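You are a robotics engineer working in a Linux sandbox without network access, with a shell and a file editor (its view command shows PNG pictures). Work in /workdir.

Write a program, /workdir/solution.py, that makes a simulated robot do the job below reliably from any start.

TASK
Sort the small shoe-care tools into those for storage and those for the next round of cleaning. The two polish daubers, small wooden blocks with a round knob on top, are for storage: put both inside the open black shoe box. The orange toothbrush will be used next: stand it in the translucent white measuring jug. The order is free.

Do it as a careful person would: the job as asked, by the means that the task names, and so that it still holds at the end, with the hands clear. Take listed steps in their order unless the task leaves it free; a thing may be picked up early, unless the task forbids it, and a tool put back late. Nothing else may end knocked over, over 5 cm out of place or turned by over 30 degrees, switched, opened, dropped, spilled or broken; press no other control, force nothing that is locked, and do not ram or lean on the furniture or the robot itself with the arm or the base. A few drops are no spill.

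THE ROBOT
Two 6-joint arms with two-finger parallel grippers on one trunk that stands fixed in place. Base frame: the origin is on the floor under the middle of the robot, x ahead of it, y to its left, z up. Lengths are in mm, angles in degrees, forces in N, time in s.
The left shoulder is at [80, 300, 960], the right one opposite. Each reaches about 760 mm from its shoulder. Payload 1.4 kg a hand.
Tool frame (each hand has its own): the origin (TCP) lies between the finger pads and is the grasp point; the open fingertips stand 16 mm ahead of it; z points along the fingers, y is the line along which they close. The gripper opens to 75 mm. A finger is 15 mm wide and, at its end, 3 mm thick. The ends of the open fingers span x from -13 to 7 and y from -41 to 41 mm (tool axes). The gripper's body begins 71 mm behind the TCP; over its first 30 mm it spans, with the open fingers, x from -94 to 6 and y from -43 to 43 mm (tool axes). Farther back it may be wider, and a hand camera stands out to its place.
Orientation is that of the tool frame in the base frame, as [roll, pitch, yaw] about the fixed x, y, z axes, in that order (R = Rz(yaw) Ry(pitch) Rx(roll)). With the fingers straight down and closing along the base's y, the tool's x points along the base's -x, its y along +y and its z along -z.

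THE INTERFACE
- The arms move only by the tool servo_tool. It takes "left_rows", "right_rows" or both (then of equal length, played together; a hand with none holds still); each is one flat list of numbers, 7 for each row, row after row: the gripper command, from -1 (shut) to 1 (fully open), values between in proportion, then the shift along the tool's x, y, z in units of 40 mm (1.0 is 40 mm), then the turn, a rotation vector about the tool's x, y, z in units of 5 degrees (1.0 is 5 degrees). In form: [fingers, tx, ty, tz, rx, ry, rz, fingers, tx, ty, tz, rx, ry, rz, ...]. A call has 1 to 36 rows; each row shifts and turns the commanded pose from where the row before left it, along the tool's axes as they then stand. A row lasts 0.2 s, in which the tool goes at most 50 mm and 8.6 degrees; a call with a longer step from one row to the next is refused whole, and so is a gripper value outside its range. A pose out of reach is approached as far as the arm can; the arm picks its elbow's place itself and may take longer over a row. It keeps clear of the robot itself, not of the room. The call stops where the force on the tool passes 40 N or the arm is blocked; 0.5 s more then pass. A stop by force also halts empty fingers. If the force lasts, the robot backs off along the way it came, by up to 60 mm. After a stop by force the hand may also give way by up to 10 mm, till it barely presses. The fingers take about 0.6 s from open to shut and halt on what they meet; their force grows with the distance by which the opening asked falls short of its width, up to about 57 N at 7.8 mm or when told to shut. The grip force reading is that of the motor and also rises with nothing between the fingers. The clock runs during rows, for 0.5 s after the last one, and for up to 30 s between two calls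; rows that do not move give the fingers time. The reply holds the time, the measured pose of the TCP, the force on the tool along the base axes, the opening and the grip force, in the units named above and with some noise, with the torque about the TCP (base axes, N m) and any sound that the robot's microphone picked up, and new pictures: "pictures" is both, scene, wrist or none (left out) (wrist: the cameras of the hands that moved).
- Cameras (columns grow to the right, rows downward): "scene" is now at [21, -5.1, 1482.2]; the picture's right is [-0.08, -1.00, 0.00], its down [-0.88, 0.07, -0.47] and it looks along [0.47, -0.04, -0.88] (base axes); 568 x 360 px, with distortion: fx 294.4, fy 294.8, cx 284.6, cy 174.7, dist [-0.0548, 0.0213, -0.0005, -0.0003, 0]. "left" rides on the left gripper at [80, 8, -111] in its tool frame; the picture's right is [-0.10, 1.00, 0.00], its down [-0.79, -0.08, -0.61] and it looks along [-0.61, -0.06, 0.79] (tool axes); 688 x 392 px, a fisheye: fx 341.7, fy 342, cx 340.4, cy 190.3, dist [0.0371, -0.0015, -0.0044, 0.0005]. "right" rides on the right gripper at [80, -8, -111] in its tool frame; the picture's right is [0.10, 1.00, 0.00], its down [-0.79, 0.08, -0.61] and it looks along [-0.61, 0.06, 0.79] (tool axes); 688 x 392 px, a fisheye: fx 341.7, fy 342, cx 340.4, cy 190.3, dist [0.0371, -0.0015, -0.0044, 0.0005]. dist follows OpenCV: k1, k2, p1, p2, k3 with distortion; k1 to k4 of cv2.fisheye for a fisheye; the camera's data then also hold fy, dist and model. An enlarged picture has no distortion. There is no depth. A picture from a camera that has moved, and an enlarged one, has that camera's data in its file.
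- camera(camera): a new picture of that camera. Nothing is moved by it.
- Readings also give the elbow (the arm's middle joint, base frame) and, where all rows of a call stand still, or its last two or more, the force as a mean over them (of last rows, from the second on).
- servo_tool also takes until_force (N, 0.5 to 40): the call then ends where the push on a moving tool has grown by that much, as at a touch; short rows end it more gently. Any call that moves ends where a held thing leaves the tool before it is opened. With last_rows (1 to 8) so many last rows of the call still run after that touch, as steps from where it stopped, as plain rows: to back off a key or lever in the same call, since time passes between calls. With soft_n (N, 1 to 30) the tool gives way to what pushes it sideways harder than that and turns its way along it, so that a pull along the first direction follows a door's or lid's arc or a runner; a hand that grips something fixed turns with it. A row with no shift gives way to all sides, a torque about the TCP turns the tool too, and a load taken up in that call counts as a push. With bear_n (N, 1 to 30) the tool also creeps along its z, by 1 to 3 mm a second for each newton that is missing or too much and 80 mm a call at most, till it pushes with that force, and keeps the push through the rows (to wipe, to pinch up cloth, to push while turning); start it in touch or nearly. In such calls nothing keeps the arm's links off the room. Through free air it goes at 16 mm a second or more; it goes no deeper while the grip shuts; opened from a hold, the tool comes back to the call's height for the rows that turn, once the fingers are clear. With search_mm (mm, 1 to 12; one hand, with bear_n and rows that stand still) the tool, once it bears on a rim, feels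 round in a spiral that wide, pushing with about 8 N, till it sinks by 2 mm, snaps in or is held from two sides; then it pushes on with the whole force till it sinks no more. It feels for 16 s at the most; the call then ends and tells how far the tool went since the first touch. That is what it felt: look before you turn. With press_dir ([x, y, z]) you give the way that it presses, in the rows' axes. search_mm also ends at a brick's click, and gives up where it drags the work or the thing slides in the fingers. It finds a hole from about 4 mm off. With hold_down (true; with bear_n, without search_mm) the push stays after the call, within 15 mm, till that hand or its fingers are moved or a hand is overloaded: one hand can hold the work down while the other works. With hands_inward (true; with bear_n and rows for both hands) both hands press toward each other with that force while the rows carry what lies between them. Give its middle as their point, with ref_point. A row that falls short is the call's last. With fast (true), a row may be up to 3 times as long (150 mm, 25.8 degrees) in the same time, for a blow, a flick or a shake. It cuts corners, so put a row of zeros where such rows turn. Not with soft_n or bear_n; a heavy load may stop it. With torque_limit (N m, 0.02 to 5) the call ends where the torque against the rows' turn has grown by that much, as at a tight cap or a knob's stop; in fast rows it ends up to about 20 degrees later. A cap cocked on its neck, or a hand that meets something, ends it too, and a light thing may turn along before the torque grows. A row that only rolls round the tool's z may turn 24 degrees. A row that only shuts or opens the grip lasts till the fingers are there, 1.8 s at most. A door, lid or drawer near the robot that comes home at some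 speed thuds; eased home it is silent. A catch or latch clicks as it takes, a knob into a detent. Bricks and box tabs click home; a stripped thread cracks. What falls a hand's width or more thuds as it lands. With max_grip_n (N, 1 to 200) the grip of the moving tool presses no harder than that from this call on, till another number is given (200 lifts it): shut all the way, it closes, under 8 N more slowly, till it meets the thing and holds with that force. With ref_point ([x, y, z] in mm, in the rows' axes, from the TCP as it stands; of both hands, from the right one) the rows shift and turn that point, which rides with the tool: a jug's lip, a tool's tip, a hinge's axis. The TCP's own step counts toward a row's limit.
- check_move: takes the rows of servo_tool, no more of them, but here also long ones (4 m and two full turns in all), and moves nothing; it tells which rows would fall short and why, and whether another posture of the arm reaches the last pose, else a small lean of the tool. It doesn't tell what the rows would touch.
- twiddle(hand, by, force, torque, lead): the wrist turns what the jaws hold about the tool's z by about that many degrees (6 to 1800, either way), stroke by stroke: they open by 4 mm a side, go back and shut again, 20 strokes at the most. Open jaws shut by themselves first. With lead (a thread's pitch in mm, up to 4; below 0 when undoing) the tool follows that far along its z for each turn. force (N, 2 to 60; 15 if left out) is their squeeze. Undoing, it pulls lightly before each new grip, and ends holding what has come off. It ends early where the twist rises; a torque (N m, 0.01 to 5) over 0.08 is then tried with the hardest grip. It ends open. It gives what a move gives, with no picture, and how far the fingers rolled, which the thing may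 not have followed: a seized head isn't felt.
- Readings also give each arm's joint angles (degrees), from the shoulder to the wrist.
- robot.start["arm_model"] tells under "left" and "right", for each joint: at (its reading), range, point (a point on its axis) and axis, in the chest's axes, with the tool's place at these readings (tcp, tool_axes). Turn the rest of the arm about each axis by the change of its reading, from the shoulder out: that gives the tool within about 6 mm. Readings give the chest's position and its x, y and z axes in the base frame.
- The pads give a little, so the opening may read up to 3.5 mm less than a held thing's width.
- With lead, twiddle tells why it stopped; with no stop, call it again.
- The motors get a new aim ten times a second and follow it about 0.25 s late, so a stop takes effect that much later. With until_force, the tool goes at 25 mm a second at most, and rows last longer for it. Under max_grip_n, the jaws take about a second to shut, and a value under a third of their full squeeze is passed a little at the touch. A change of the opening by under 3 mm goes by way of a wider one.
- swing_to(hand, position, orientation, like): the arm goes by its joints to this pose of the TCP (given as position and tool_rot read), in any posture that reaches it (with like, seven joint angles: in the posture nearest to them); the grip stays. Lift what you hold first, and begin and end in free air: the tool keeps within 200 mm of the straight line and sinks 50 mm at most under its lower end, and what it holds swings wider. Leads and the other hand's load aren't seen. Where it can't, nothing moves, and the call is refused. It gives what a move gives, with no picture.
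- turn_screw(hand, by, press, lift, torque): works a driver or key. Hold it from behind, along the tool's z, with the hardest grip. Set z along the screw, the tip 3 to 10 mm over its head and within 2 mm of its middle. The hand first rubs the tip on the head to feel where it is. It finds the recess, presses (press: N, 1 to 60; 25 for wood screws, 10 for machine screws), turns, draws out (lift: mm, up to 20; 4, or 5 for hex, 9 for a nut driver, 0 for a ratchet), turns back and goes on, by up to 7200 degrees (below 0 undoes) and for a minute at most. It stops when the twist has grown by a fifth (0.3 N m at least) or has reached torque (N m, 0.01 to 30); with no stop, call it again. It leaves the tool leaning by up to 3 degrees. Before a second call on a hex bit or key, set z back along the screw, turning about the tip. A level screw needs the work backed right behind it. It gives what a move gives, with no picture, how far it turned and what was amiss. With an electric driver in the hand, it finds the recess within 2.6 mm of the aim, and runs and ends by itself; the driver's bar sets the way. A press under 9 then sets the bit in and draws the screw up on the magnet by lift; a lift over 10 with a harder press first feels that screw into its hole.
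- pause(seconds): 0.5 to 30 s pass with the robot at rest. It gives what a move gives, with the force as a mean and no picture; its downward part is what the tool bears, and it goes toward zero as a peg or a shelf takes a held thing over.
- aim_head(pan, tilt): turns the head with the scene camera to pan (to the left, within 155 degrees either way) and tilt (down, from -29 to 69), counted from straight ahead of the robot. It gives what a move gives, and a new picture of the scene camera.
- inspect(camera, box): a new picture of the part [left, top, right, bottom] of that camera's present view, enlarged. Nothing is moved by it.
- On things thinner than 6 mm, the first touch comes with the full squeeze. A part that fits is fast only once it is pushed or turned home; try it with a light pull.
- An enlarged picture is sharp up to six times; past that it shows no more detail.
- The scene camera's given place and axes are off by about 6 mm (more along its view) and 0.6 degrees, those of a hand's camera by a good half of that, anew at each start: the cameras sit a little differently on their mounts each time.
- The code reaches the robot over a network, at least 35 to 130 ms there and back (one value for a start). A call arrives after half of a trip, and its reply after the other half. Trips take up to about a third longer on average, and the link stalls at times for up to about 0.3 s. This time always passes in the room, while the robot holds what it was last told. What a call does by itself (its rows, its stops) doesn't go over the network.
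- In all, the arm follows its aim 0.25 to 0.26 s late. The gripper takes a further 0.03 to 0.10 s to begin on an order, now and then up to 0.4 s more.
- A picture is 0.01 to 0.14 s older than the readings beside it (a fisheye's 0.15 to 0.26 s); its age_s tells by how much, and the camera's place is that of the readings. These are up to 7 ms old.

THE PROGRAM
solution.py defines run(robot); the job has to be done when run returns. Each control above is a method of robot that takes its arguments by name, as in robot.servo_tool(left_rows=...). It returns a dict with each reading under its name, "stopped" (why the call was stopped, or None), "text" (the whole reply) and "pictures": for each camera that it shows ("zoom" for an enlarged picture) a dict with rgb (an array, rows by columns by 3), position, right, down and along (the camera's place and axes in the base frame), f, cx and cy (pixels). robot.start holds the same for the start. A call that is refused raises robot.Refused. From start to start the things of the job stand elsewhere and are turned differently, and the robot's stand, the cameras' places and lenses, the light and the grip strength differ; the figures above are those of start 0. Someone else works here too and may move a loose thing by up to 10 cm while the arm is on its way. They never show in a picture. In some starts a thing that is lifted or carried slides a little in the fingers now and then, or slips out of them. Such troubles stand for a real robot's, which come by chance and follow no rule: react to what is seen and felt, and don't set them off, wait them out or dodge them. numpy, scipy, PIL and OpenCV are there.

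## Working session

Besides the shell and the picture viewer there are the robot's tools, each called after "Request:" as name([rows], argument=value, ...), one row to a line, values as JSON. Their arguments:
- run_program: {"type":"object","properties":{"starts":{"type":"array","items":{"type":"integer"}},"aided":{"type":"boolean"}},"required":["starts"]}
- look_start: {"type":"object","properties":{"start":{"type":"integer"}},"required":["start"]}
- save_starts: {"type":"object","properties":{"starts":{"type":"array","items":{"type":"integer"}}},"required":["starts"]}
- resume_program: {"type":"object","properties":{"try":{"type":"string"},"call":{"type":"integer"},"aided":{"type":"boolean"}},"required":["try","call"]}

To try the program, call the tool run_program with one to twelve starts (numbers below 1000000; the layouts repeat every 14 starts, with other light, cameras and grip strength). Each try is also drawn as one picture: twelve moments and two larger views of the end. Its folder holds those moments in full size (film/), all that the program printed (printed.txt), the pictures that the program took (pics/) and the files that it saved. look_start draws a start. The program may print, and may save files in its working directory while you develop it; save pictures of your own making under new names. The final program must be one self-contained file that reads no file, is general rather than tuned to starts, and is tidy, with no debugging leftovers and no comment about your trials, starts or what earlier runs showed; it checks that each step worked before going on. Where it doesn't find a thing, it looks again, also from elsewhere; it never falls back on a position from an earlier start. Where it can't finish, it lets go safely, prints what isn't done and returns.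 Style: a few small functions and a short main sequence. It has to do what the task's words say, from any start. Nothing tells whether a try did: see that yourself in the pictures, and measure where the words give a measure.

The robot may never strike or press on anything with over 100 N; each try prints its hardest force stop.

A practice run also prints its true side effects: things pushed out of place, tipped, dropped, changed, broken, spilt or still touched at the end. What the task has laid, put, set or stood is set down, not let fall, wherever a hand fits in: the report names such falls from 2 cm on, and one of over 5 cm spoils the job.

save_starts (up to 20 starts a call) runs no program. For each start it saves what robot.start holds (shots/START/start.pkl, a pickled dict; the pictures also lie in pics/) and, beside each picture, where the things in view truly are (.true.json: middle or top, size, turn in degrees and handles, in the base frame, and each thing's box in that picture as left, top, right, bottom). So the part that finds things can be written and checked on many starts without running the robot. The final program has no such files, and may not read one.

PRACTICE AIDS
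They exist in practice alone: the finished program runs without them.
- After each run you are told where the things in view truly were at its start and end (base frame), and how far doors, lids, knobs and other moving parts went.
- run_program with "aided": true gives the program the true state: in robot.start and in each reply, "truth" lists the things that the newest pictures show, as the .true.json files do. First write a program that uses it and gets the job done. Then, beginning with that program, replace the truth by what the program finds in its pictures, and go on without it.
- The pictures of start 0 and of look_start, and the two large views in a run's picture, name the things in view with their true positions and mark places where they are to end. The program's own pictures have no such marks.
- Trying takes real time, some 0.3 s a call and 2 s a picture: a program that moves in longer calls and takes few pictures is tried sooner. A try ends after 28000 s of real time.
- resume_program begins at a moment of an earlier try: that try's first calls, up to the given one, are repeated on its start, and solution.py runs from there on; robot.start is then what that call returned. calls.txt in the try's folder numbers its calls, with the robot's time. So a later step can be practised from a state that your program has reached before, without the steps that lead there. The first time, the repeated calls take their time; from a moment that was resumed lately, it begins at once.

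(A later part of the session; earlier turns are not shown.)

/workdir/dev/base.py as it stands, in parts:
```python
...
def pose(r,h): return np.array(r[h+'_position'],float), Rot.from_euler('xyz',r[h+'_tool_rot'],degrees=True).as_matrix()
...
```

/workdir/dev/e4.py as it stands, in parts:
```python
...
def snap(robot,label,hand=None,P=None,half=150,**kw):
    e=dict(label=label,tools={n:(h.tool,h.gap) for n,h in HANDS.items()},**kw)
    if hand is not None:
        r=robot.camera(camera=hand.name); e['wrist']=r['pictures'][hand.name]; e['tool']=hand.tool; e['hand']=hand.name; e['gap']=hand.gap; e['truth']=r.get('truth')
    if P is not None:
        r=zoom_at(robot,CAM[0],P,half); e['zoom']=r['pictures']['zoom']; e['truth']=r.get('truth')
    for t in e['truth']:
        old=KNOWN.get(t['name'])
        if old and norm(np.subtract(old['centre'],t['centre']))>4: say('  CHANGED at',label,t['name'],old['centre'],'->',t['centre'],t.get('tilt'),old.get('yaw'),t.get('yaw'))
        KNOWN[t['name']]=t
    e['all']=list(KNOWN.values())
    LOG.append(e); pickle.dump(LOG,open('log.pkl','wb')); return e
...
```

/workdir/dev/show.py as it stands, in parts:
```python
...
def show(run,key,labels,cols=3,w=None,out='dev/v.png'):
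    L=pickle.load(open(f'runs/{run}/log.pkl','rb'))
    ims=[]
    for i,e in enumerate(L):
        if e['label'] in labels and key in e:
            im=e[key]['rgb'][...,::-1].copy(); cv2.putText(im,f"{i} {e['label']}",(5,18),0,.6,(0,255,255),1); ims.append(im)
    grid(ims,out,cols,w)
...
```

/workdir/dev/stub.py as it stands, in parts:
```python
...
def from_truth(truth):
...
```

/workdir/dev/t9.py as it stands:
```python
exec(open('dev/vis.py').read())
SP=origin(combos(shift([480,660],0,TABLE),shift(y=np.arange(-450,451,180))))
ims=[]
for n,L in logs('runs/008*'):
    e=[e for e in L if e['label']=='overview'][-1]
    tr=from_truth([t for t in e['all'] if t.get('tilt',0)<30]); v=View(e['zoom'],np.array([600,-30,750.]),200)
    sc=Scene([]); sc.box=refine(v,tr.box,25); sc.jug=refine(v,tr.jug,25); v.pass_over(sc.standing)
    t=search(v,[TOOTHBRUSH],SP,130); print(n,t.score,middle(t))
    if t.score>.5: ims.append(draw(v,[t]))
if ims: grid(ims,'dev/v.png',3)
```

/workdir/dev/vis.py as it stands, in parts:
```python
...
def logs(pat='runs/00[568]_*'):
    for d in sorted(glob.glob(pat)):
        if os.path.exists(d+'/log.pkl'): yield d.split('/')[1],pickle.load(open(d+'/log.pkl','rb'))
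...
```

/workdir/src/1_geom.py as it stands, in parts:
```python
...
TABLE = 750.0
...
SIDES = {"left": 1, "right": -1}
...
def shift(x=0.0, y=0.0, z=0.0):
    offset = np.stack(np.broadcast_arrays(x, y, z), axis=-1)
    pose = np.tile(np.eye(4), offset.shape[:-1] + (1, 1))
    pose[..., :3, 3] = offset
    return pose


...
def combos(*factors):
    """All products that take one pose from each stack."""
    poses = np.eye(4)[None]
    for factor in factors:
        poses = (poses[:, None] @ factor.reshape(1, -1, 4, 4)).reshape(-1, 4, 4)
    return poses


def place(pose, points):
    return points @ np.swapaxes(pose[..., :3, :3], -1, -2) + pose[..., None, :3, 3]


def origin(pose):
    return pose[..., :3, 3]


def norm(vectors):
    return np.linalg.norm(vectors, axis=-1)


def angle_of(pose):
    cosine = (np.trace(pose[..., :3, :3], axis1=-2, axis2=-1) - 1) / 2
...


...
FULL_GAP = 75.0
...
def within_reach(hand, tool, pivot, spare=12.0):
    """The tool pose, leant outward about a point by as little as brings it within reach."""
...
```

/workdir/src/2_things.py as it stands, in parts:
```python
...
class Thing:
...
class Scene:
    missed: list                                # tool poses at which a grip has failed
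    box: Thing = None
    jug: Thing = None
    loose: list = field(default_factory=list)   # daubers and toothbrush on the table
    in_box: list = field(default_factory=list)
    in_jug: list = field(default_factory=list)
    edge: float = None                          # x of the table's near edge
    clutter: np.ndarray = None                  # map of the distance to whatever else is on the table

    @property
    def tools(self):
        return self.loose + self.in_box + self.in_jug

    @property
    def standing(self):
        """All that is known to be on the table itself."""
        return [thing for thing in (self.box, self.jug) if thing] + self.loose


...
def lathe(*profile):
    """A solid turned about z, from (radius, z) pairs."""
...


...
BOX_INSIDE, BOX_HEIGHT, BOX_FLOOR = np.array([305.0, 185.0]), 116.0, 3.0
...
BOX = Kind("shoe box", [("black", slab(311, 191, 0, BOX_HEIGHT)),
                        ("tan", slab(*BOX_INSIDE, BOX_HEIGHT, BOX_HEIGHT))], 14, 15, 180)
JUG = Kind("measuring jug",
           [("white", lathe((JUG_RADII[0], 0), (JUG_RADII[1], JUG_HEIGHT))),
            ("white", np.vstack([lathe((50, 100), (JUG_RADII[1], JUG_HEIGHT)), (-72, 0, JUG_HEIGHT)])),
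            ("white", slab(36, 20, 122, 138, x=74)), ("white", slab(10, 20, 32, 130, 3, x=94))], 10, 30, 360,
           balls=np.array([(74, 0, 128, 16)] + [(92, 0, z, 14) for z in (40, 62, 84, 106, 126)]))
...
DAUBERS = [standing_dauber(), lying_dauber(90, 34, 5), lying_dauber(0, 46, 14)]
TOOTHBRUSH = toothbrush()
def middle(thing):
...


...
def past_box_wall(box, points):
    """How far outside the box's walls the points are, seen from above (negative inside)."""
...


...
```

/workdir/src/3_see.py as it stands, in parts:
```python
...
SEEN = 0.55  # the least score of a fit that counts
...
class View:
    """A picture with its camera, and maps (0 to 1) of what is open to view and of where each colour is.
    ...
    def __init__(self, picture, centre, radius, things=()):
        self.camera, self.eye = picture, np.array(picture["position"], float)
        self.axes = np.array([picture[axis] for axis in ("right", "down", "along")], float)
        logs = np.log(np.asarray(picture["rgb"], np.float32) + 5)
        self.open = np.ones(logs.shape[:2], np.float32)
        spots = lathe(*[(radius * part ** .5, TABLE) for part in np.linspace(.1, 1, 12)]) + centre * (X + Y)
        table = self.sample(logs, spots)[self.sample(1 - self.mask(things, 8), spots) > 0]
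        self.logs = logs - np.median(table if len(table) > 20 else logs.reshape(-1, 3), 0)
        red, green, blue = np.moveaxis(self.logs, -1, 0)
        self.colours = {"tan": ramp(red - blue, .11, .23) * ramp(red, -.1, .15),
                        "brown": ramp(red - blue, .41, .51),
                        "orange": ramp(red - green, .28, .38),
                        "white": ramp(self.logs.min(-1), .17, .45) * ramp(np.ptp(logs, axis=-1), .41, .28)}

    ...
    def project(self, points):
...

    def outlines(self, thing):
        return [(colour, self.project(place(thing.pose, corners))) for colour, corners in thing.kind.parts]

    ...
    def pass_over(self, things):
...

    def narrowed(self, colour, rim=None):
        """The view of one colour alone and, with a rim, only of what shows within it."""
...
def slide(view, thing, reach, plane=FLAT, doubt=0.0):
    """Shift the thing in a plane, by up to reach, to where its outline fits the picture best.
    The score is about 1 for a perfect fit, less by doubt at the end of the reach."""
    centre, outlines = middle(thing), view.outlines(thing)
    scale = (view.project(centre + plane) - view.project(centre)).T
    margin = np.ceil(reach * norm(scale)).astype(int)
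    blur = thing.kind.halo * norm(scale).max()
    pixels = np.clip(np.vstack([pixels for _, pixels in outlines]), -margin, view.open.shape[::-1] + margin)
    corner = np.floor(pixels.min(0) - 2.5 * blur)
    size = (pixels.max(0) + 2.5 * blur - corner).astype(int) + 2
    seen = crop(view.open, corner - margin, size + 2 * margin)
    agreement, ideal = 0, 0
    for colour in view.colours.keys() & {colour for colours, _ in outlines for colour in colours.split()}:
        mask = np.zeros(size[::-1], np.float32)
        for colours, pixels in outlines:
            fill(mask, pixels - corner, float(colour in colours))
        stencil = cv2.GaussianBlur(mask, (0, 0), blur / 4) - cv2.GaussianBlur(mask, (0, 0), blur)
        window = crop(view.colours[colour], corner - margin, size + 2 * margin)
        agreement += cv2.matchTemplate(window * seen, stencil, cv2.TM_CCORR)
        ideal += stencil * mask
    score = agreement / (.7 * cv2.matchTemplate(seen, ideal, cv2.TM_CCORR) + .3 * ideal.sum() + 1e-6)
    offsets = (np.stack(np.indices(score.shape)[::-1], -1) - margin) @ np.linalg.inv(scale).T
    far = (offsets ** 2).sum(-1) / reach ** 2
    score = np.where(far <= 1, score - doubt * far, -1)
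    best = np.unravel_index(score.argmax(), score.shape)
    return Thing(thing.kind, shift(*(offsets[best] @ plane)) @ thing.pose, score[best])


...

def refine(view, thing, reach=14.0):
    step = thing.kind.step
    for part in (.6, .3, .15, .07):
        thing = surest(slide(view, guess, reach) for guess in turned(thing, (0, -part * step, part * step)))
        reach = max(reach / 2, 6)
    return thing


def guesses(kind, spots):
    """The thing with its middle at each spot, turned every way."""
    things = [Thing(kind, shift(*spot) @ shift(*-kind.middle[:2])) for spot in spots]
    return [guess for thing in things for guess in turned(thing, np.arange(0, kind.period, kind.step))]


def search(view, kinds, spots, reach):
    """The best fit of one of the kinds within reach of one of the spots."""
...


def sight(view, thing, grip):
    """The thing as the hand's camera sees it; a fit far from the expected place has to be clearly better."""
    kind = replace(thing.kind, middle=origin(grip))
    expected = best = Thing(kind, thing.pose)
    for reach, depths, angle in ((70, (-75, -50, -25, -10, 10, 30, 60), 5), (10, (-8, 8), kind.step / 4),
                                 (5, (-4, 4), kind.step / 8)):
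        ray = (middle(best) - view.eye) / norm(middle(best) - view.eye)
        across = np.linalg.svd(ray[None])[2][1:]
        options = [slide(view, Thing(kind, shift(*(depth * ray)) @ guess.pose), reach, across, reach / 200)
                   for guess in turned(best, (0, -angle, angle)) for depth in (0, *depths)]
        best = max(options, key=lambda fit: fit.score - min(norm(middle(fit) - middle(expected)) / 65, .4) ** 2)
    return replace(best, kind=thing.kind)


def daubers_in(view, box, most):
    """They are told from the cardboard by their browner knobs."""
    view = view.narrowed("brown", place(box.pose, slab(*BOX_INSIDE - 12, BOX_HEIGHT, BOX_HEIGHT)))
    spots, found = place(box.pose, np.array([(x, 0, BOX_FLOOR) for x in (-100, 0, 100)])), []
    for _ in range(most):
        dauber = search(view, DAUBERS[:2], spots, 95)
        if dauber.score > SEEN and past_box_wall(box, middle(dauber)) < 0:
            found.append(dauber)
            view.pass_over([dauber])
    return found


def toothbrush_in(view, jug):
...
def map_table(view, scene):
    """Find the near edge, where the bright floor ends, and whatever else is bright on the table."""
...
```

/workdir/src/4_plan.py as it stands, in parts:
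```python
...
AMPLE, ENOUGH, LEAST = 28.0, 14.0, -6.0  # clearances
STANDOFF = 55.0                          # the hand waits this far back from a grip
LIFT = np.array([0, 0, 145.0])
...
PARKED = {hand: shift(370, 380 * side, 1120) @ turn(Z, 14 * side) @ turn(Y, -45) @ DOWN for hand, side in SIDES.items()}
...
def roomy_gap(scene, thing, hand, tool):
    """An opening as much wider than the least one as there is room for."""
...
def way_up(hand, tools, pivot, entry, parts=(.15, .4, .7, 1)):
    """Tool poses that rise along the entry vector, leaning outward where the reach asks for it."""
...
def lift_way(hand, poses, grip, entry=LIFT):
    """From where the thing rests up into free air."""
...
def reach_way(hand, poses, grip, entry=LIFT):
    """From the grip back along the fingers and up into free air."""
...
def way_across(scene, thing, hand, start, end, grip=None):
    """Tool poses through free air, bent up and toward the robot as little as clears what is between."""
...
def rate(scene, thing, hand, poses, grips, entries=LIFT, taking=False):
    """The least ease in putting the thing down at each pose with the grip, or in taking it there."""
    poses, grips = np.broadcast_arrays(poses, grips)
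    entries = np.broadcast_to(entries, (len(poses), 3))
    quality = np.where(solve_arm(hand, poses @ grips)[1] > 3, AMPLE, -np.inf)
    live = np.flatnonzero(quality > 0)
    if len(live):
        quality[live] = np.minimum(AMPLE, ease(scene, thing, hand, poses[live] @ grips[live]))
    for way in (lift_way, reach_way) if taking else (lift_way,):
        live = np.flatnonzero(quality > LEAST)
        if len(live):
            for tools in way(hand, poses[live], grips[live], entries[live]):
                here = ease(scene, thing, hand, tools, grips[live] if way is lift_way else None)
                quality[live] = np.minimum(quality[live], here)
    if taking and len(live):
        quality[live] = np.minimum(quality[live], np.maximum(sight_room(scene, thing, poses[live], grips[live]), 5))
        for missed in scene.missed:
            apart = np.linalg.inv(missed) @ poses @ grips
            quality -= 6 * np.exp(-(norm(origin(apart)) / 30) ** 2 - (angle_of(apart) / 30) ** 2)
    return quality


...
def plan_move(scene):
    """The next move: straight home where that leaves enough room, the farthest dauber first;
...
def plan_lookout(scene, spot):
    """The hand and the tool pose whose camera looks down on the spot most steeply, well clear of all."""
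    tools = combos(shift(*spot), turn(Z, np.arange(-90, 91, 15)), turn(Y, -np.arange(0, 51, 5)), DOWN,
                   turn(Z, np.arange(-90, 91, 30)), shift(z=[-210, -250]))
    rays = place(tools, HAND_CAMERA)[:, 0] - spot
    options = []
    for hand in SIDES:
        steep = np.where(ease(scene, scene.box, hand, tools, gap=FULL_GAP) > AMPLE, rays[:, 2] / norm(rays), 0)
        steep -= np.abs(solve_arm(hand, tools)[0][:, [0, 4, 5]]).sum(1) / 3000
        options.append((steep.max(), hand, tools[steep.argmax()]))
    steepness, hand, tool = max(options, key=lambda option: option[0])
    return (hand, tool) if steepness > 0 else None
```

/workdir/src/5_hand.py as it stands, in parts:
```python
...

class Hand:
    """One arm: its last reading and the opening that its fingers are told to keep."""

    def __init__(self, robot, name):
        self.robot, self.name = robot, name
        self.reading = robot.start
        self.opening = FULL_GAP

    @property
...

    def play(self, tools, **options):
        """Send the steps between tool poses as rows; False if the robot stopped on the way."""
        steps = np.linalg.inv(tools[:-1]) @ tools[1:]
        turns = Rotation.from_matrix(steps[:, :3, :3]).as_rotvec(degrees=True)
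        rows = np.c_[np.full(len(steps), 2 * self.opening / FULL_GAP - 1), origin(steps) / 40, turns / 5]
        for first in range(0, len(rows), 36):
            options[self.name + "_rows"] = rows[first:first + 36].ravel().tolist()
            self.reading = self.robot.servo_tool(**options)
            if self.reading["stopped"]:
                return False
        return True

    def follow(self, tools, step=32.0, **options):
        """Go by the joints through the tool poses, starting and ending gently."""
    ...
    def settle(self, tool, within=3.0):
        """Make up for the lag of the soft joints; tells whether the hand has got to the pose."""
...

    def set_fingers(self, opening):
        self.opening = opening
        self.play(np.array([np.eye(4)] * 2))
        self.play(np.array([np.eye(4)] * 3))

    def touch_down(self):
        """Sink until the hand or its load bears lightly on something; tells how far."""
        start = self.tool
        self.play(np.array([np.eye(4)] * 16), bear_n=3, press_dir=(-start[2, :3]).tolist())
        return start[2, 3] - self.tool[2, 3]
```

View /workdir/dev/v.png

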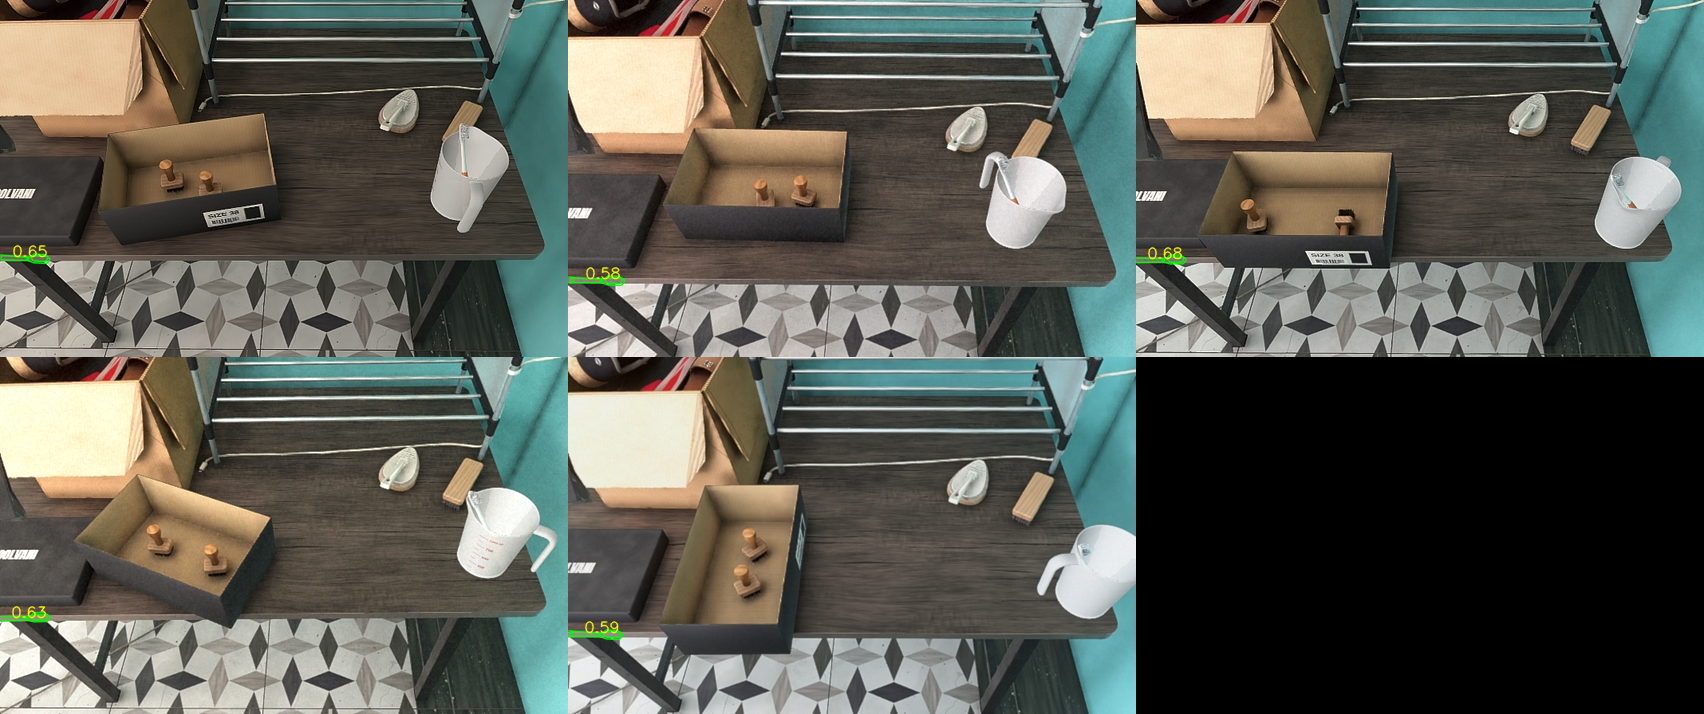

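```bash
cd /workdir && python3 - <<'E'
s=open('src/3_see.py').read()
s=s.replace('''np.median(table if len(table) > 20 else logs.reshape(-1, 3), 0)''','''np.percentile(table if len(table) > 20 else logs.reshape(-1, 3), 40, axis=0).astype(np.float32)''')
s=s.replace('''    for colour in view.colours.keys() & {colour for colours, _ in outlines for colour in colours.split()}:
''','''    for colour in view.colours_of(thing):
''')
s=s.replace('''    def outlines(self, thing):''','''    def colours_of(self, thing):
        return [colour for colour in self.colours if any(colour in colours for colours, _ in thing.kind.parts)]

    def outlines(self, thing):''')
s=s.replace('''        reach = max(reach / 2, 6)
    return thing
''','''        reach = max(reach / 2, 6)
    weakest = min(slide(view.narrowed(colour), thing, 4).score for colour in view.colours_of(thing))
    return replace(thing, score=min(thing.score, weakest + .3))
''').replace('''def refine(view, thing, reach=14.0):
''','''def refine(view, thing, reach=14.0):
    """The best fit near the thing's pose, trusted only as far as all of its colours show."""
''')
s=s.replace('''def sight(view, thing, grip):
    """The thing as the hand's camera sees it; a fit far from the expected place has to be clearly better."""''','''def sight(view, thing, grip):
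    """How far from its expected place the hand's camera sees the spot to be gripped, and the score.
    A fit far from there has to be clearly better."""''')
s=s.replace('''    return replace(best, kind=thing.kind)
''','''    return middle(best) - middle(expected), best.score
''')
s=s.replace('''    """The thing with its middle at each spot, turned every way."""
    things = [Thing(kind, shift(*spot) @ shift(*-kind.middle[:2])) for spot in spots]''','''    """The thing on the table with its middle over each spot, turned every way."""
    things = [Thing(kind, shift(*spot[:2] - kind.middle[:2], TABLE)) for spot in spots]''')
s=s.replace('place(box.pose, np.array([(x, 0, BOX_FLOOR) for x in (-100, 0, 100)]))','origin(box.pose @ shift([-100, 0, 100]))')
s=s.replace('spots = lathe(*[(radius * part','spots = lathe(*[(min(radius, 150) * part')
open('src/3_see.py','w').write(s)

s=open('src/4_plan.py').read()
s=s.replace('''        for missed in scene.missed:
            apart = np.linalg.inv(missed) @ poses @ grips
            quality -= 6 * np.exp(-(norm(origin(apart)) / 30) ** 2 - (angle_of(apart) / 30) ** 2)
''','''    for missed in scene.missed:
        apart = np.linalg.inv(missed) @ poses @ grips
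        quality -= 6 * np.exp(-(norm(origin(apart)) / 30) ** 2 - (angle_of(apart) / 30) ** 2)
''').replace(', tools, gap=FULL_GAP) > AMPLE',', tools) > AMPLE')
open('src/4_plan.py','w').write(s)

s=open('src/2_things.py').read()
s=s.replace('tool poses at which a grip has failed','tool poses at which a step has failed')
open('src/2_things.py','w').write(s)

s=open('src/5_hand.py').read()
s=s.replace('''            self.reading = self.robot.servo_tool(**options)
''','''            try:
                self.reading = self.robot.servo_tool(**options)
            except self.robot.Refused:
                return False
''')
s=s.replace('''    def play(self''','''    def holds(self, thing):
        return self.opening == 0 and self.gap > thing.kind.width[0]

    def play(self''')
s=s.replace('''    def set_fingers(self''','''    def reach(self, tools, step=32.0, within=3.0):
        return self.follow(tools, step) and self.settle(tools[-1], within)

    def rise(self, entry):
        """Go up along the entry vector, but no higher than it takes to be clear of everything."""
        part = min((CLEAR_HEIGHT - self.tool[2, 3]) / entry[2], 1)
        return part < .1 or self.follow(way_up(self.name, self.tool, origin(self.tool), part * entry), step=18)

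    def park(self):
        if norm(origin(self.tool) - origin(PARKED[self.name])) > 40:
            self.rise(110 * Z)
            self.follow([PARKED[self.name]])

    def set_fingers(self''')
a=s.index('    def touch_down')
s=s[:a]+'''    def touch_down(self, tries=2):
        """Sink until the hand or its load bears lightly on something; tells whether it does."""
        for _ in range(tries):
            start = self.tool
            going = self.play(np.array([np.eye(4)] * 21), bear_n=3, press_dir=(-start[2, :3]).tolist())
            if not going or start[2, 3] - self.tool[2, 3] < 33:
                return True
        return False
'''
s=s.replace('''class Hand:''','''CLEAR_HEIGHT = TABLE + 320


class Hand:''')
open('src/5_hand.py','w').write(s)
E
cat > src/6_main.py <<'E'


# ---------------------------------------------------------------- the survey

WANTED = {"dauber": 2, "toothbrush": 1}
WORKPLACE = np.array([600.0, 30.0, TABLE + 50])
SPOTS = origin(combos(shift([480, 660]), shift(y=np.arange(-450, 451, 180))))


def head_eye(robot, pan=0):
    """Aim the head; gives a function that takes an enlarged view of what is around a centre."""
    frame = View(robot.aim_head(pan=pan, tilt=52)["pictures"]["scene"], WORKPLACE, 150)
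    size = np.array(frame.open.shape[::-1])

    def look(centre, radius, things):
        pixel = np.clip(frame.project(centre), 0, size)
        half = size / size[0] * radius * frame.camera["f"] / ((centre - frame.eye) @ frame.axes[2])
        box = np.clip([pixel - half, pixel + half], 0, size).astype(int).ravel().tolist()
        return View(robot.inspect(camera="scene", box=box)["pictures"]["zoom"], centre, radius, things)
    return look


def hand_eye(robot, name):
    """The like for a picture of the hand's camera."""
    picture = robot.camera(camera=name)["pictures"][name]
    return lambda centre, radius, things: View(picture, centre, radius, things)


def lacking(things, name):
    return WANTED[name] - sum(thing.kind.name == name for thing in things)


def take_in(scene, look, centre):
    """Add to the scene what it lacks so far and this camera shows."""
    view = look(centre, 620, scene.standing)
    if not scene.box:
        box, jug = search(view, [BOX], SPOTS, 130), search(view, [JUG], SPOTS, 130)
        if min(box.score, jug.score) < SEEN:
            return
        scene.box, scene.jug = box, jug
    box, jug, *_ = known = [refine(view, thing, 40) for thing in scene.standing]
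    for kinds in ([TOOTHBRUSH], DAUBERS, DAUBERS):
        view.pass_over(known)
        if lacking(scene.tools, kinds[0].name) and (thing := search(view, kinds[:2], SPOTS, 130)).score > SEEN - .1:
            close = look(middle(thing), 150, known + [thing])
            close.pass_over(known)
            thing = search(close, kinds, [middle(thing)], 45)
            if thing.score > SEEN and past_box_wall(box, middle(thing)) > 0:
                scene.loose.append(thing)
                known.append(thing)
    if lacking(scene.tools, "dauber"):
        scene.in_box = max(scene.in_box, daubers_in(view, box, lacking(scene.loose, "dauber")), key=len)
    if lacking(scene.tools, "toothbrush"):
        scene.in_jug = toothbrush_in(look(middle(jug), 190, known), jug)
    if scene.clutter is None:
        map_table(view, scene)


def hiding_places(scene):
    """Where a thing may be that the head doesn't see: in its home, or behind the box or the jug."""
    homes = [middle(home) for name, home in (("dauber", scene.box), ("toothbrush", scene.jug))
             if lacking(scene.tools, name)]
    behind = [origin(thing.pose) * (X + Y) * (1 + 110 / norm(origin(thing.pose)[:2])) + (TABLE + 40) * Z
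              for thing in (scene.box, scene.jug)]
    return homes + behind


def survey(robot, hands, missed):
    """Find everything anew: with the head and, for what that doesn't show, with a hand from above."""
    scene = Scene(missed)
    for hand in hands.values():
        hand.park()
    for pan in (0, 25, -25):
        if not scene.box:
            take_in(scene, head_eye(robot, pan), WORKPLACE + 8 * pan * Y)
    for spot in hiding_places(scene) if scene.box else ():
        if len(scene.tools) < sum(WANTED.values()) and (lookout := plan_lookout(scene, spot)):
            hand, tool = hands[lookout[0]], lookout[1]
            hand.follow(way_across(scene, scene.box, hand.name, hand.tool, tool))
            take_in(scene, hand_eye(robot, hand.name), spot)
            hand.follow(way_across(scene, scene.box, hand.name, hand.tool, PARKED[hand.name]))
    return scene


# ---------------------------------------------------------------- the steps of a move

def close_in(robot, hand, scene, move):
    """From just short of the grip, correct the thing's pose by the hand's camera; False if it isn't there."""
    thing, planned = move.thing, move.thing.pose
    for _ in range(2):
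        view = hand_eye(robot, hand.name)(origin(thing.pose @ move.grip), 90, scene.standing)
        offset, score = sight(view, thing, move.grip)
        if score < .4 or norm(origin(thing.pose) + offset - origin(planned)) > 45:
            return False
        thing.pose = shift(*offset) @ thing.pose
        tool = within_reach(hand.name, thing.pose @ move.grip, origin(thing.pose @ move.grip), spare=2)
        move.grip = np.linalg.inv(thing.pose) @ tool
        if not hand.reach([tool @ shift(z=8 - STANDOFF)], step=10, within=4):
            return False
        if norm(offset) < 12:
            break
    return True


def take(robot, hand, scene, move):
    """Grip the thing and lift it; tells whether it is in the hand."""
    thing, flat = move.thing, move.thing.kind is TOOTHBRUSH
    way = reach_way(hand.name, thing.pose, move.grip)
    hand.opening = thing.kind.gap if flat else roomy_gap(scene, thing, hand.name, way[0])
    if not (hand.reach(way_across(scene, thing, hand.name, hand.tool, way[-1]), within=8)
            and hand.reach(way[-2:0:-1], step=20, within=4)
            and close_in(robot, hand, scene, move)
            and hand.reach([shift(z=12 if flat else 1) @ thing.pose @ move.grip], step=10)
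            and (not flat or hand.touch_down(tries=1))):
        return False
    hand.set_fingers(0)
    least, most = thing.kind.width
    return least < hand.gap < most and hand.follow(lift_way(hand.name, thing.pose, move.grip)[1:], step=20)


def bring(hand, scene, move):
    """Carry the thing to above its goal."""
    above = lift_way(hand.name, move.goal, move.grip, move.entry)[-1]
    return hand.reach(way_across(scene, move.thing, hand.name, hand.tool, above, move.grip), within=5)


def aim(robot, hand, scene, move):
    """See that the box or the jug still stands there, and line the toothbrush up with the jug."""
    view = head_eye(robot)(middle(move.home) + 60 * Z, 320, scene.standing)
    home = search(view, [move.home.kind], [middle(move.home)], 115)
    if home.score > SEEN and norm(middle(home) - middle(move.home)) > 25:
        return False
    if move.home.kind is JUG:
        held = Thing(TOOTHBRUSH, hand.tool @ np.linalg.inv(move.grip))
        seen = slide(view.narrowed("orange"), held, 45, doubt=.15)
        if seen.score > SEEN:
            move.goal = shift(*.6 * (origin(held.pose) - origin(seen.pose))) @ move.goal
    return True


def lower(hand, move):
    """Lower the thing until it rests on something; tells whether that is at its goal's height."""
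    way = lift_way(hand.name, move.goal, move.grip, move.entry)
    hand.reach(way[-2:1:-1] + [shift(z=18) @ way[0]], step=15, within=4)
    return hand.holds(move.thing) and hand.touch_down() and hand.tool[2, 3] < way[0][2, 3] + 30


def put(robot, hand, scene, move):
    """Set the thing down at its goal or, where that fails, back where it was; tells whether at its goal."""
    if bring(hand, scene, move) and (not move.home or aim(robot, hand, scene, move)) and lower(hand, move):
        return True
    if hand.holds(move.thing):
        hand.rise(move.entry)
        move.goal, move.entry = move.thing.pose, LIFT
        bring(hand, scene, move)
        lower(hand, move)
    return False


def carry_out(robot, hand, scene, move):
    """Make the move and leave with open fingers; where a step fails, its pose is shunned from then on."""
    start, goal = move.thing.pose @ move.grip, move.goal @ move.grip
    if not take(robot, hand, scene, move):
        scene.missed.append(start)
        move.entry = LIFT
        if hand.holds(move.thing):
            hand.touch_down(tries=4)
    elif not put(robot, hand, scene, move):
        scene.missed.append(goal)
    hand.set_fingers(max(roomy_gap(scene, move.thing, hand.name, hand.tool), min(hand.gap + 15, FULL_GAP)))
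    hand.rise(move.entry)
    hand.follow(way_across(scene, move.thing, hand.name, hand.tool, PARKED[hand.name]))


def report(scene):
    if not scene.box:
        print("Not done: the shoe box and the measuring jug weren't both found.")
    elif lacking(scene.in_box, "dauber") or lacking(scene.in_jug, "toothbrush"):
        print(f"Not done: {len(scene.in_box)} of 2 daubers seen in the box,",
              f"the toothbrush {'seen' if scene.in_jug else 'not seen'} in the jug,",
              f"{len(scene.loose)} of the tools still on the table.")
    else:
        print("Done: both daubers are in the box and the toothbrush stands in the jug.")


MOST_MOVES = 14


def run(robot):
    hands, missed = {name: Hand(robot, name) for name in SIDES}, []
    scene = survey(robot, hands, missed)
    for _ in range(MOST_MOVES):
        move = plan_move(scene)
        if not move:
            break
        carry_out(robot, hands[move.hand], scene, move)
        scene = survey(robot, hands, missed)
    report(scene)
E
cat > dev/t4.py <<'E'
exec(open('dev/vis.py').read())
R={}
for n,L in logs('runs/008*'):
  for i,e in enumerate(L):
    if e['label']!='hover': continue
    kind=TOOTHBRUSH if e['kind']=='toothbrush' else DAUBERS[0]; sc=from_truth([t for t in e['all'] if t.get('tilt',0)<30])
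    th=Thing(kind,e['pose']); t0=time.time(); v=View(e['wrist'],origin(e['pose']@e['grip']),90,sc.standing)
    d,s=sight(v,th,e['grip']); ray=origin(th.pose@e['grip'])-v.eye; ray/=norm(ray)
    R.setdefault(e['kind'],[]).append(f'{n[9:]}: {s:.2f} {d.round().astype(int)} r{d@ray:.0f}')
for k in R: print(k,*R[k],sep=' | ')
print(time.time()-t0)
E
python3 dev/t4.py; python3 dev/t9.py; (python3 dev/tp.py 0 1 2 3 4 5 6 > /tmp/a.txt & python3 dev/tp.py 7 8 9 10 11 12 13 > /tmp/b.txt; wait); cut -c1-150 /tmp/a.txt /tmp/b.txt
```

```text
dauber | 14: 0.95 [ 4  4 -3] r4 | 14: 0.95 [10  3 -2] r10 | 15: 0.86 [ 3  3 -1] r4 | 15: 0.95 [ 4  1 -1] r-0 | 16: 0.73 [-4 -5 -2] r6 | 16: 0.93 [  6 -10   3] r10 | 17: 0.80 [ 7  7 -5] r10 | 17: 0.52 [-1 -4 -5] r6 | 20: 0.76 [  1 -11   2] r4 | 20: 0.53 [3 4 5] r4 | 20: 0.90 [ 4 -6 14] r-0 | 22: 0.94 [ 9 -8 13] r6 | 22: 0.33 [-9 -1 -3] r-4 | 22: 0.22 [ -1 -24   6] r-0 | 22: 0.94 [  4 -11  13] r4 | 23: 0.85 [  7   0 -11] r10 | 23: 0.94 [ -1  -1 -12] r6 | 24: 0.78 [ 1 -8 -2] r-4 | 24: 0.80 [ 1 -9  7] r-4 | 25: 0.70 [  2 -10   6] r6 | 25: 0.94 [  4 -10  -1] r4 | 26: 0.76 [-63 -26   0] r-67 | 26: 0.92 [ 5 -5 -1] r6 | 27: 0.93 [ 7 -2  2] r6 | 27: 0.96 [ 5 -5 -2] r6 | 32: 0.58 [ 3 -6  0] r4 | 32: 0.97 [-4 -3 -2] r4
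toothbrush | 14: 0.53 [-29 -62  35] r-65 | 14: 0.87 [ 3  6 -8] r10 | 14: 0.87 [ 1  3 -6] r6 | 15: 0.61 [-2  7 12] r-4 | 16: 0.76 [ 2 -2 -6] r4 | 17: 0.85 [25 14  3] r22 | 17: 0.90 [ 6 10 -3] r4 | 20: 0.92 [ 4 -3 -9] r10 | 20: 0.89 [ 0  3 -4] r4 | 22: -0.00 [-1 -1 -1] r-0 | 22: 0.89 [  0  -1 -12] r10 | 22: 0.85 [  2 -14  -4] r4 | 23: 0.88 [-1  5  0] r-0 | 24: 0.88 [  5 -15   3] r4 | 24: 0.93 [-3  6  4] r-4 | 25: 0.16 [ 4 -9  2] r-0 | 25: 0.62 [ 1  1 13] r-2 | 26: 0.70 [ 5 -1  2] r4 | 27: 0.73 [1 2 2] r-0 | 32: 0.84 [  9 -21   1] r-0 | 32: 0.89 [ 2 -8  5] r2 | 32: 0.91 [  8 -20  -3] r4
0.7430624961853027
008_start14 0.3 [439.2 481.6 757.6]
008_start15 0.3 [417.  434.1 757.6]
008_start16 0.3 [450.6 506.8 757.6]
008_start17 0.3 [ 602.3 -326.3  757.6]
008_start20 0.3 [390.7 478.7 757.6]
008_start22 0.3 [434.6 493.4 757.6]
008_start23 0.3 [ 639.8 -393.7  757.6]
008_start24 0.3 [402.5 425.4 757.6]
008_start25 0.3 [429.8 596.4 757.6]
008_start26 0.3 [ 651.2 -380.   757.6]
008_start27 0.3 [395.5 489.7 757.6]
008_start32 0.3 [412.1 428.7 757.6]
0 t2.6 dauber Q 27 home left p[462.   4. 815.] tilt 15 az -71 yz 0 sp 43 ->  p[579. 242. 818.] tilt 15 az 8 yz 0 sp 23 | room 32 sp 12 top 18 xmin 457
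0 t1.1 dauber Q 19 home left p[686.  21. 812.] tilt 63 az 9 yz 0 sp 16 ->  p[613. 198. 815.] tilt 63 az -58 yz 0 sp 96 | room 30 sp 19 top 17 xmin 600
0 t4.2 toothbrush Q 20 DETOUR right p[555. -78. 767.] tilt 20 az 29 yz 0 sp 32 ->  p[485. -66. 767.] tilt 20 az 130 yz 0 sp 36 | room 43 sp 14 top 10 
0 t1.7 toothbrush Q 25 home right p[480. -61. 767.] tilt 24 az -50 yz 0 sp 59 ->  p[ 571. -283.  896.] tilt 47 az 22 yz 0 sp 137 | room 53 sp 13 top 1
1 t2.1 dauber Q 25 home left p[624. 120. 813.] tilt 45 az 31 yz 0 sp 29 ->  p[536. 418. 816.] tilt 45 az 83 yz 0 sp 76 | room 34 sp 20 top 14 xmin 536
1 t1.8 dauber Q 27 home left p[479. 117. 816.] tilt 0 az -129 yz 0 sp 45 ->  p[478. 355. 819.] tilt 0 az -13 yz 0 sp 62 | room 60 sp 13 top 19 xmin 47
1 t1.6 toothbrush Q 15 home right p[477. -26. 765.] tilt 48 az 6 yz 0 sp 160 ->  p[ 561. -226.  893.] tilt 16 az 74 yz -0 sp 32 | room 52 sp 12 top 4 
2 t1.2 dauber Q 14 home left p[705.  -9. 812.] tilt 66 az -2 yz 0 sp 7 ->  p[617. 301. 815.] tilt 66 az 53 yz 0 sp 79 | room 35 sp 13 top 12 xmin 617
2 t1.3 dauber Q 25 home left p[504.  74. 815.] tilt 6 az -122 yz 0 sp 29 ->  p[544. 264. 818.] tilt 6 az -13 yz 0 sp 22 | room 33 sp 12 top 19 xmin 49
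2 t1.8 toothbrush Q 15 home right p[537. -81. 765.] tilt 48 az -18 yz 0 sp 119 ->  p[ 536. -317.  893.] tilt 16 az -84 yz -0 sp 37 | room 45 sp 22 top
3 t1.4 dauber Q 23 home left p[663. 122. 812.] tilt 57 az 31 yz 0 sp 25 ->  p[614. 281. 815.] tilt 57 az 5 yz 0 sp 157 | room 33 sp 23 top -0 xmin 609
3 t1.3 dauber Q 25 home left p[558. 114. 813.] tilt 33 az 43 yz 0 sp 35 ->  p[487. 284. 816.] tilt 33 az -4 yz 0 sp 147 | room 45 sp 19 top 4 xmin 487
3 t6.4 toothbrush Q 16 DETOUR right p[536. -18. 767.] tilt 25 az -16 yz -8 sp 13 ->  p[531. -99. 767.] tilt 25 az 113 yz -8 sp 13 | room 61 sp 13 top 
3 t2.3 toothbrush Q 25 home right p[450.  -1. 767.] tilt 24 az -50 yz 0 sp 32 ->  p[ 493. -248.  896.] tilt 47 az -9 yz 0 sp 136 | room 56 sp 14 top 6
4 t2.4 dauber Q 20 home left p[634. 166. 813.] tilt 33 az 20 yz 0 sp 19 ->  p[476. 372. 816.] tilt 33 az 74 yz 0 sp 125 | room 37 sp 23 top 0 xmin 476
4 t1.9 dauber Q 27 home left p[476.  82. 816.] tilt 0 az -144 yz 0 sp 17 ->  p[471. 294. 819.] tilt 0 az 86 yz 0 sp 91 | room 57 sp 16 top 17 xmin 439
4 t1.9 toothbrush Q 25 home right p[427.  -7. 767.] tilt 24 az -27 yz 0 sp 39 ->  p[ 460. -253.  896.] tilt 47 az 28 yz 0 sp 119 | room 47 sp 39 top 3
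5 t2.4 dauber Q 26 home left p[530.  20. 814.] tilt 24 az -6 yz 0 sp 33 ->  p[613. 223. 817.] tilt 24 az 9 yz 0 sp 24 | room 48 sp 13 top 19 xmin 524
5 t4.6 toothbrush Q 11 DETOUR right p[555. -29. 766.] tilt 36 az 6 yz 0 sp 68 ->  p[499.  39. 766.] tilt 36 az 110 yz 0 sp 6 | room 51 sp 12 top 0 xmi
5 t4.3 toothbrush Q 19 DETOUR right p[496.  43. 768.] tilt 9 az 47 yz 8 sp 28 ->  p[492. -18. 768.] tilt 9 az 87 yz 8 sp 16 | room 38 sp 14 top 14 xmi
5 t2.6 toothbrush Q 25 home right p[489. -15. 767.] tilt 24 az -30 yz 0 sp 30 ->  p[ 564. -203.  896.] tilt 47 az 5 yz 0 sp 143 | room 37 sp 15 top 2 
5 t2.3 dauber Q 10 home left p[695.  71. 812.] tilt 63 az 22 yz 0 sp 8 ->  p[689. 196. 815.] tilt 63 az -21 yz 0 sp 89 | room 50 sp 24 top 11 xmin 686
6 t2.9 dauber Q 26 home left p[442.  20. 814.] tilt 24 az 57 yz 0 sp 47 ->  p[563. 228. 817.] tilt 24 az -7 yz 0 sp 76 | room 54 sp 19 top 15 xmin 434
6 t6.3 toothbrush Q 18 DETOUR right p[516. -76. 768.] tilt 9 az 44 yz 8 sp 29 ->  p[497. -87. 768.] tilt 9 az -157 yz 8 sp 22 | room 52 sp 18 top 0 xm
6 t2.9 toothbrush Q 25 home right p[424. -27. 767.] tilt 24 az -40 yz 0 sp 71 ->  p[ 511. -255.  896.] tilt 47 az 63 yz 0 sp 113 | room 48 sp 13 top 1
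6 t2.6 dauber Q 15 DETOUR right p[651.  25. 812.] tilt 57 az 63 yz 0 sp 9 ->  p[602.  -1. 812.] tilt 57 az 42 yz 0 sp 89 | room 59 sp 23 top 0 xmin 60
6 t1.3 dauber Q 23 home left p[602.  -0. 812.] tilt 54 az 18 yz 0 sp 29 ->  p[566. 153. 815.] tilt 54 az -88 yz 0 sp 40 | room 28 sp 13 top 27 xmin 56
7 t1.7 dauber Q 23 home left p[622. -47. 813.] tilt 48 az -12 yz 0 sp 14 ->  p[610. 142. 816.] tilt 48 az -78 yz 0 sp 23 | room 52 sp 12 top 19 xmin 6
7 t2.3 toothbrush Q 20 home right p[ 539. -133.  767.] tilt 21 az 86 yz 8 sp 48 ->  p[ 566. -377.  896.] tilt 51 az -86 yz 3 sp 17 | room 59 sp 12 top
7 t1.7 dauber Q 4 DETOUR right p[683.  44. 812.] tilt 66 az 54 yz 0 sp 9 ->  p[603.  20. 812.] tilt 66 az 72 yz 0 sp 59 | room 52 sp 15 top -0 xmin 60
7 t0.8 dauber Q 15 home left p[601.  19. 813.] tilt 42 az 18 yz 0 sp 11 ->  p[609. 192. 816.] tilt 42 az -72 yz 0 sp 27 | room 20 sp 13 top 3 xmin 592
8 t2.3 dauber Q 15 home left p[662.  31. 813.] tilt 45 az -11 yz 0 sp 9 ->  p[513. 309. 816.] tilt 45 az 86 yz 0 sp 49 | room 56 sp 12 top 16 xmin 506
8 t2.4 dauber Q 24 home left p[643. -36. 812.] tilt 54 az -12 yz 0 sp 23 ->  p[511. 212. 815.] tilt 54 az -79 yz 0 sp 87 | room 43 sp 18 top 10 xmin 5
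8 t5.0 toothbrush Q 21 DETOUR right p[ 501. -107.  768.] tilt 12 az 26 yz 0 sp 59 ->  p[490. -51. 768.] tilt 12 az -70 yz 0 sp 35 | room 100 sp 21 top
8 t1.9 toothbrush Q 25 home right p[ 510. -108.  767.] tilt 24 az 110 yz 0 sp 35 ->  p[ 509. -343.  896.] tilt 47 az 77 yz 0 sp 37 | room 58 sp 13 top
9 t2.0 dauber Q 19 home left p[644.   8. 813.] tilt 45 az -18 yz 0 sp 18 ->  p[542. 264. 816.] tilt 45 az -76 yz 0 sp 77 | room 39 sp 13 top 17 xmin 5
9 t1.7 dauber Q 26 home left p[568.  -8. 813.] tilt 33 az -37 yz 0 sp 29 ->  p[518. 355. 816.] tilt 33 az 98 yz 0 sp 47 | room 50 sp 15 top 8 xmin 509
9 t1.7 toothbrush Q 24 home right p[517. -30. 767.] tilt 24 az 89 yz 0 sp 14 ->  p[ 526. -301.  896.] tilt 47 az -38 yz 0 sp 141 | room 47 sp 14 top 2
10 t3.6 dauber Q 25 home left p[578. 124. 813.] tilt 48 az 48 yz 0 sp 33 ->  p[559. 388. 816.] tilt 48 az 72 yz 0 sp 84 | room 32 sp 21 top 0 xmin 553
10 t6.5 toothbrush Q 23 DETOUR left p[511.  42. 767.] tilt 32 az -1 yz 0 sp 93 ->  p[485. -93. 767.] tilt 32 az -80 yz 0 sp 27 | room 54 sp 15 top 65 
10 t2.3 toothbrush Q 25 home right p[ 502. -190.  767.] tilt 24 az 100 yz 0 sp 70 ->  p[630. -78. 896.] tilt 47 az 18 yz 0 sp 51 | room 47 sp 12 top 1
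10 t2.3 dauber Q 13 home left p[701. 137. 812.] tilt 66 az 31 yz 0 sp 20 ->  p[600. 315. 815.] tilt 66 az -63 yz 0 sp 61 | room 17 sp 23 top 0 xmin 58
11 t1.5 dauber Q 20 home left p[648. -25. 812.] tilt 54 az -1 yz 0 sp 13 ->  p[576. 312. 815.] tilt 54 az 70 yz 0 sp 61 | room 30 sp 12 top 5 xmin 576
11 t1.5 dauber Q 25 home left p[562.  12. 813.] tilt 30 az 1 yz 0 sp 20 ->  p[529. 201. 816.] tilt 30 az -107 yz 0 sp 34 | room 48 sp 19 top 8 xmin 51
11 t1.4 toothbrush Q 15 home right p[ 578. -114.  765.] tilt 48 az 14 yz 0 sp 134 ->  p[ 579. -319.  893.] tilt 16 az 57 yz -0 sp 13 | room 43 sp 9 to
12 t1.9 dauber Q 23 home left p[614.  49. 813.] tilt 33 az -19 yz 0 sp 16 ->  p[570. 306. 816.] tilt 33 az -2 yz 0 sp 112 | room 39 sp 21 top 0 xmin 5
12 t0.8 dauber Q 18 home left p[685.  73. 812.] tilt 63 az 10 yz 0 sp 41 ->  p[592. 381. 815.] tilt 63 az 73 yz 0 sp 67 | room 21 sp 18 top 7 xmin 579
12 t1.6 toothbrush Q 15 home right p[660. -53. 765.] tilt 48 az 7 yz 0 sp 32 ->  p[ 541. -308.  893.] tilt 16 az -74 yz -0 sp 49 | room 45 sp 15 top 0
13 t1.7 dauber Q 25 home left p[646.  49. 813.] tilt 45 az -11 yz 0 sp 32 ->  p[551. 264. 816.] tilt 45 az -2 yz 0 sp 158 | room 48 sp 26 top 6 xmin 5
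13 t1.7 dauber Q 27 home left p[506.   0. 814.] tilt 18 az -41 yz 0 sp 21 ->  p[477. 238. 817.] tilt 18 az 73 yz 0 sp 89 | room 57 sp 17 top 16 xmin 4
13 t1.7 toothbrush Q 15 home right p[ 458. -155.  765.] tilt 48 az 0 yz 0 sp 107 ->  p[ 469. -362.  893.] tilt 16 az 96 yz -0 sp 32 | room 49 sp 23 to
```

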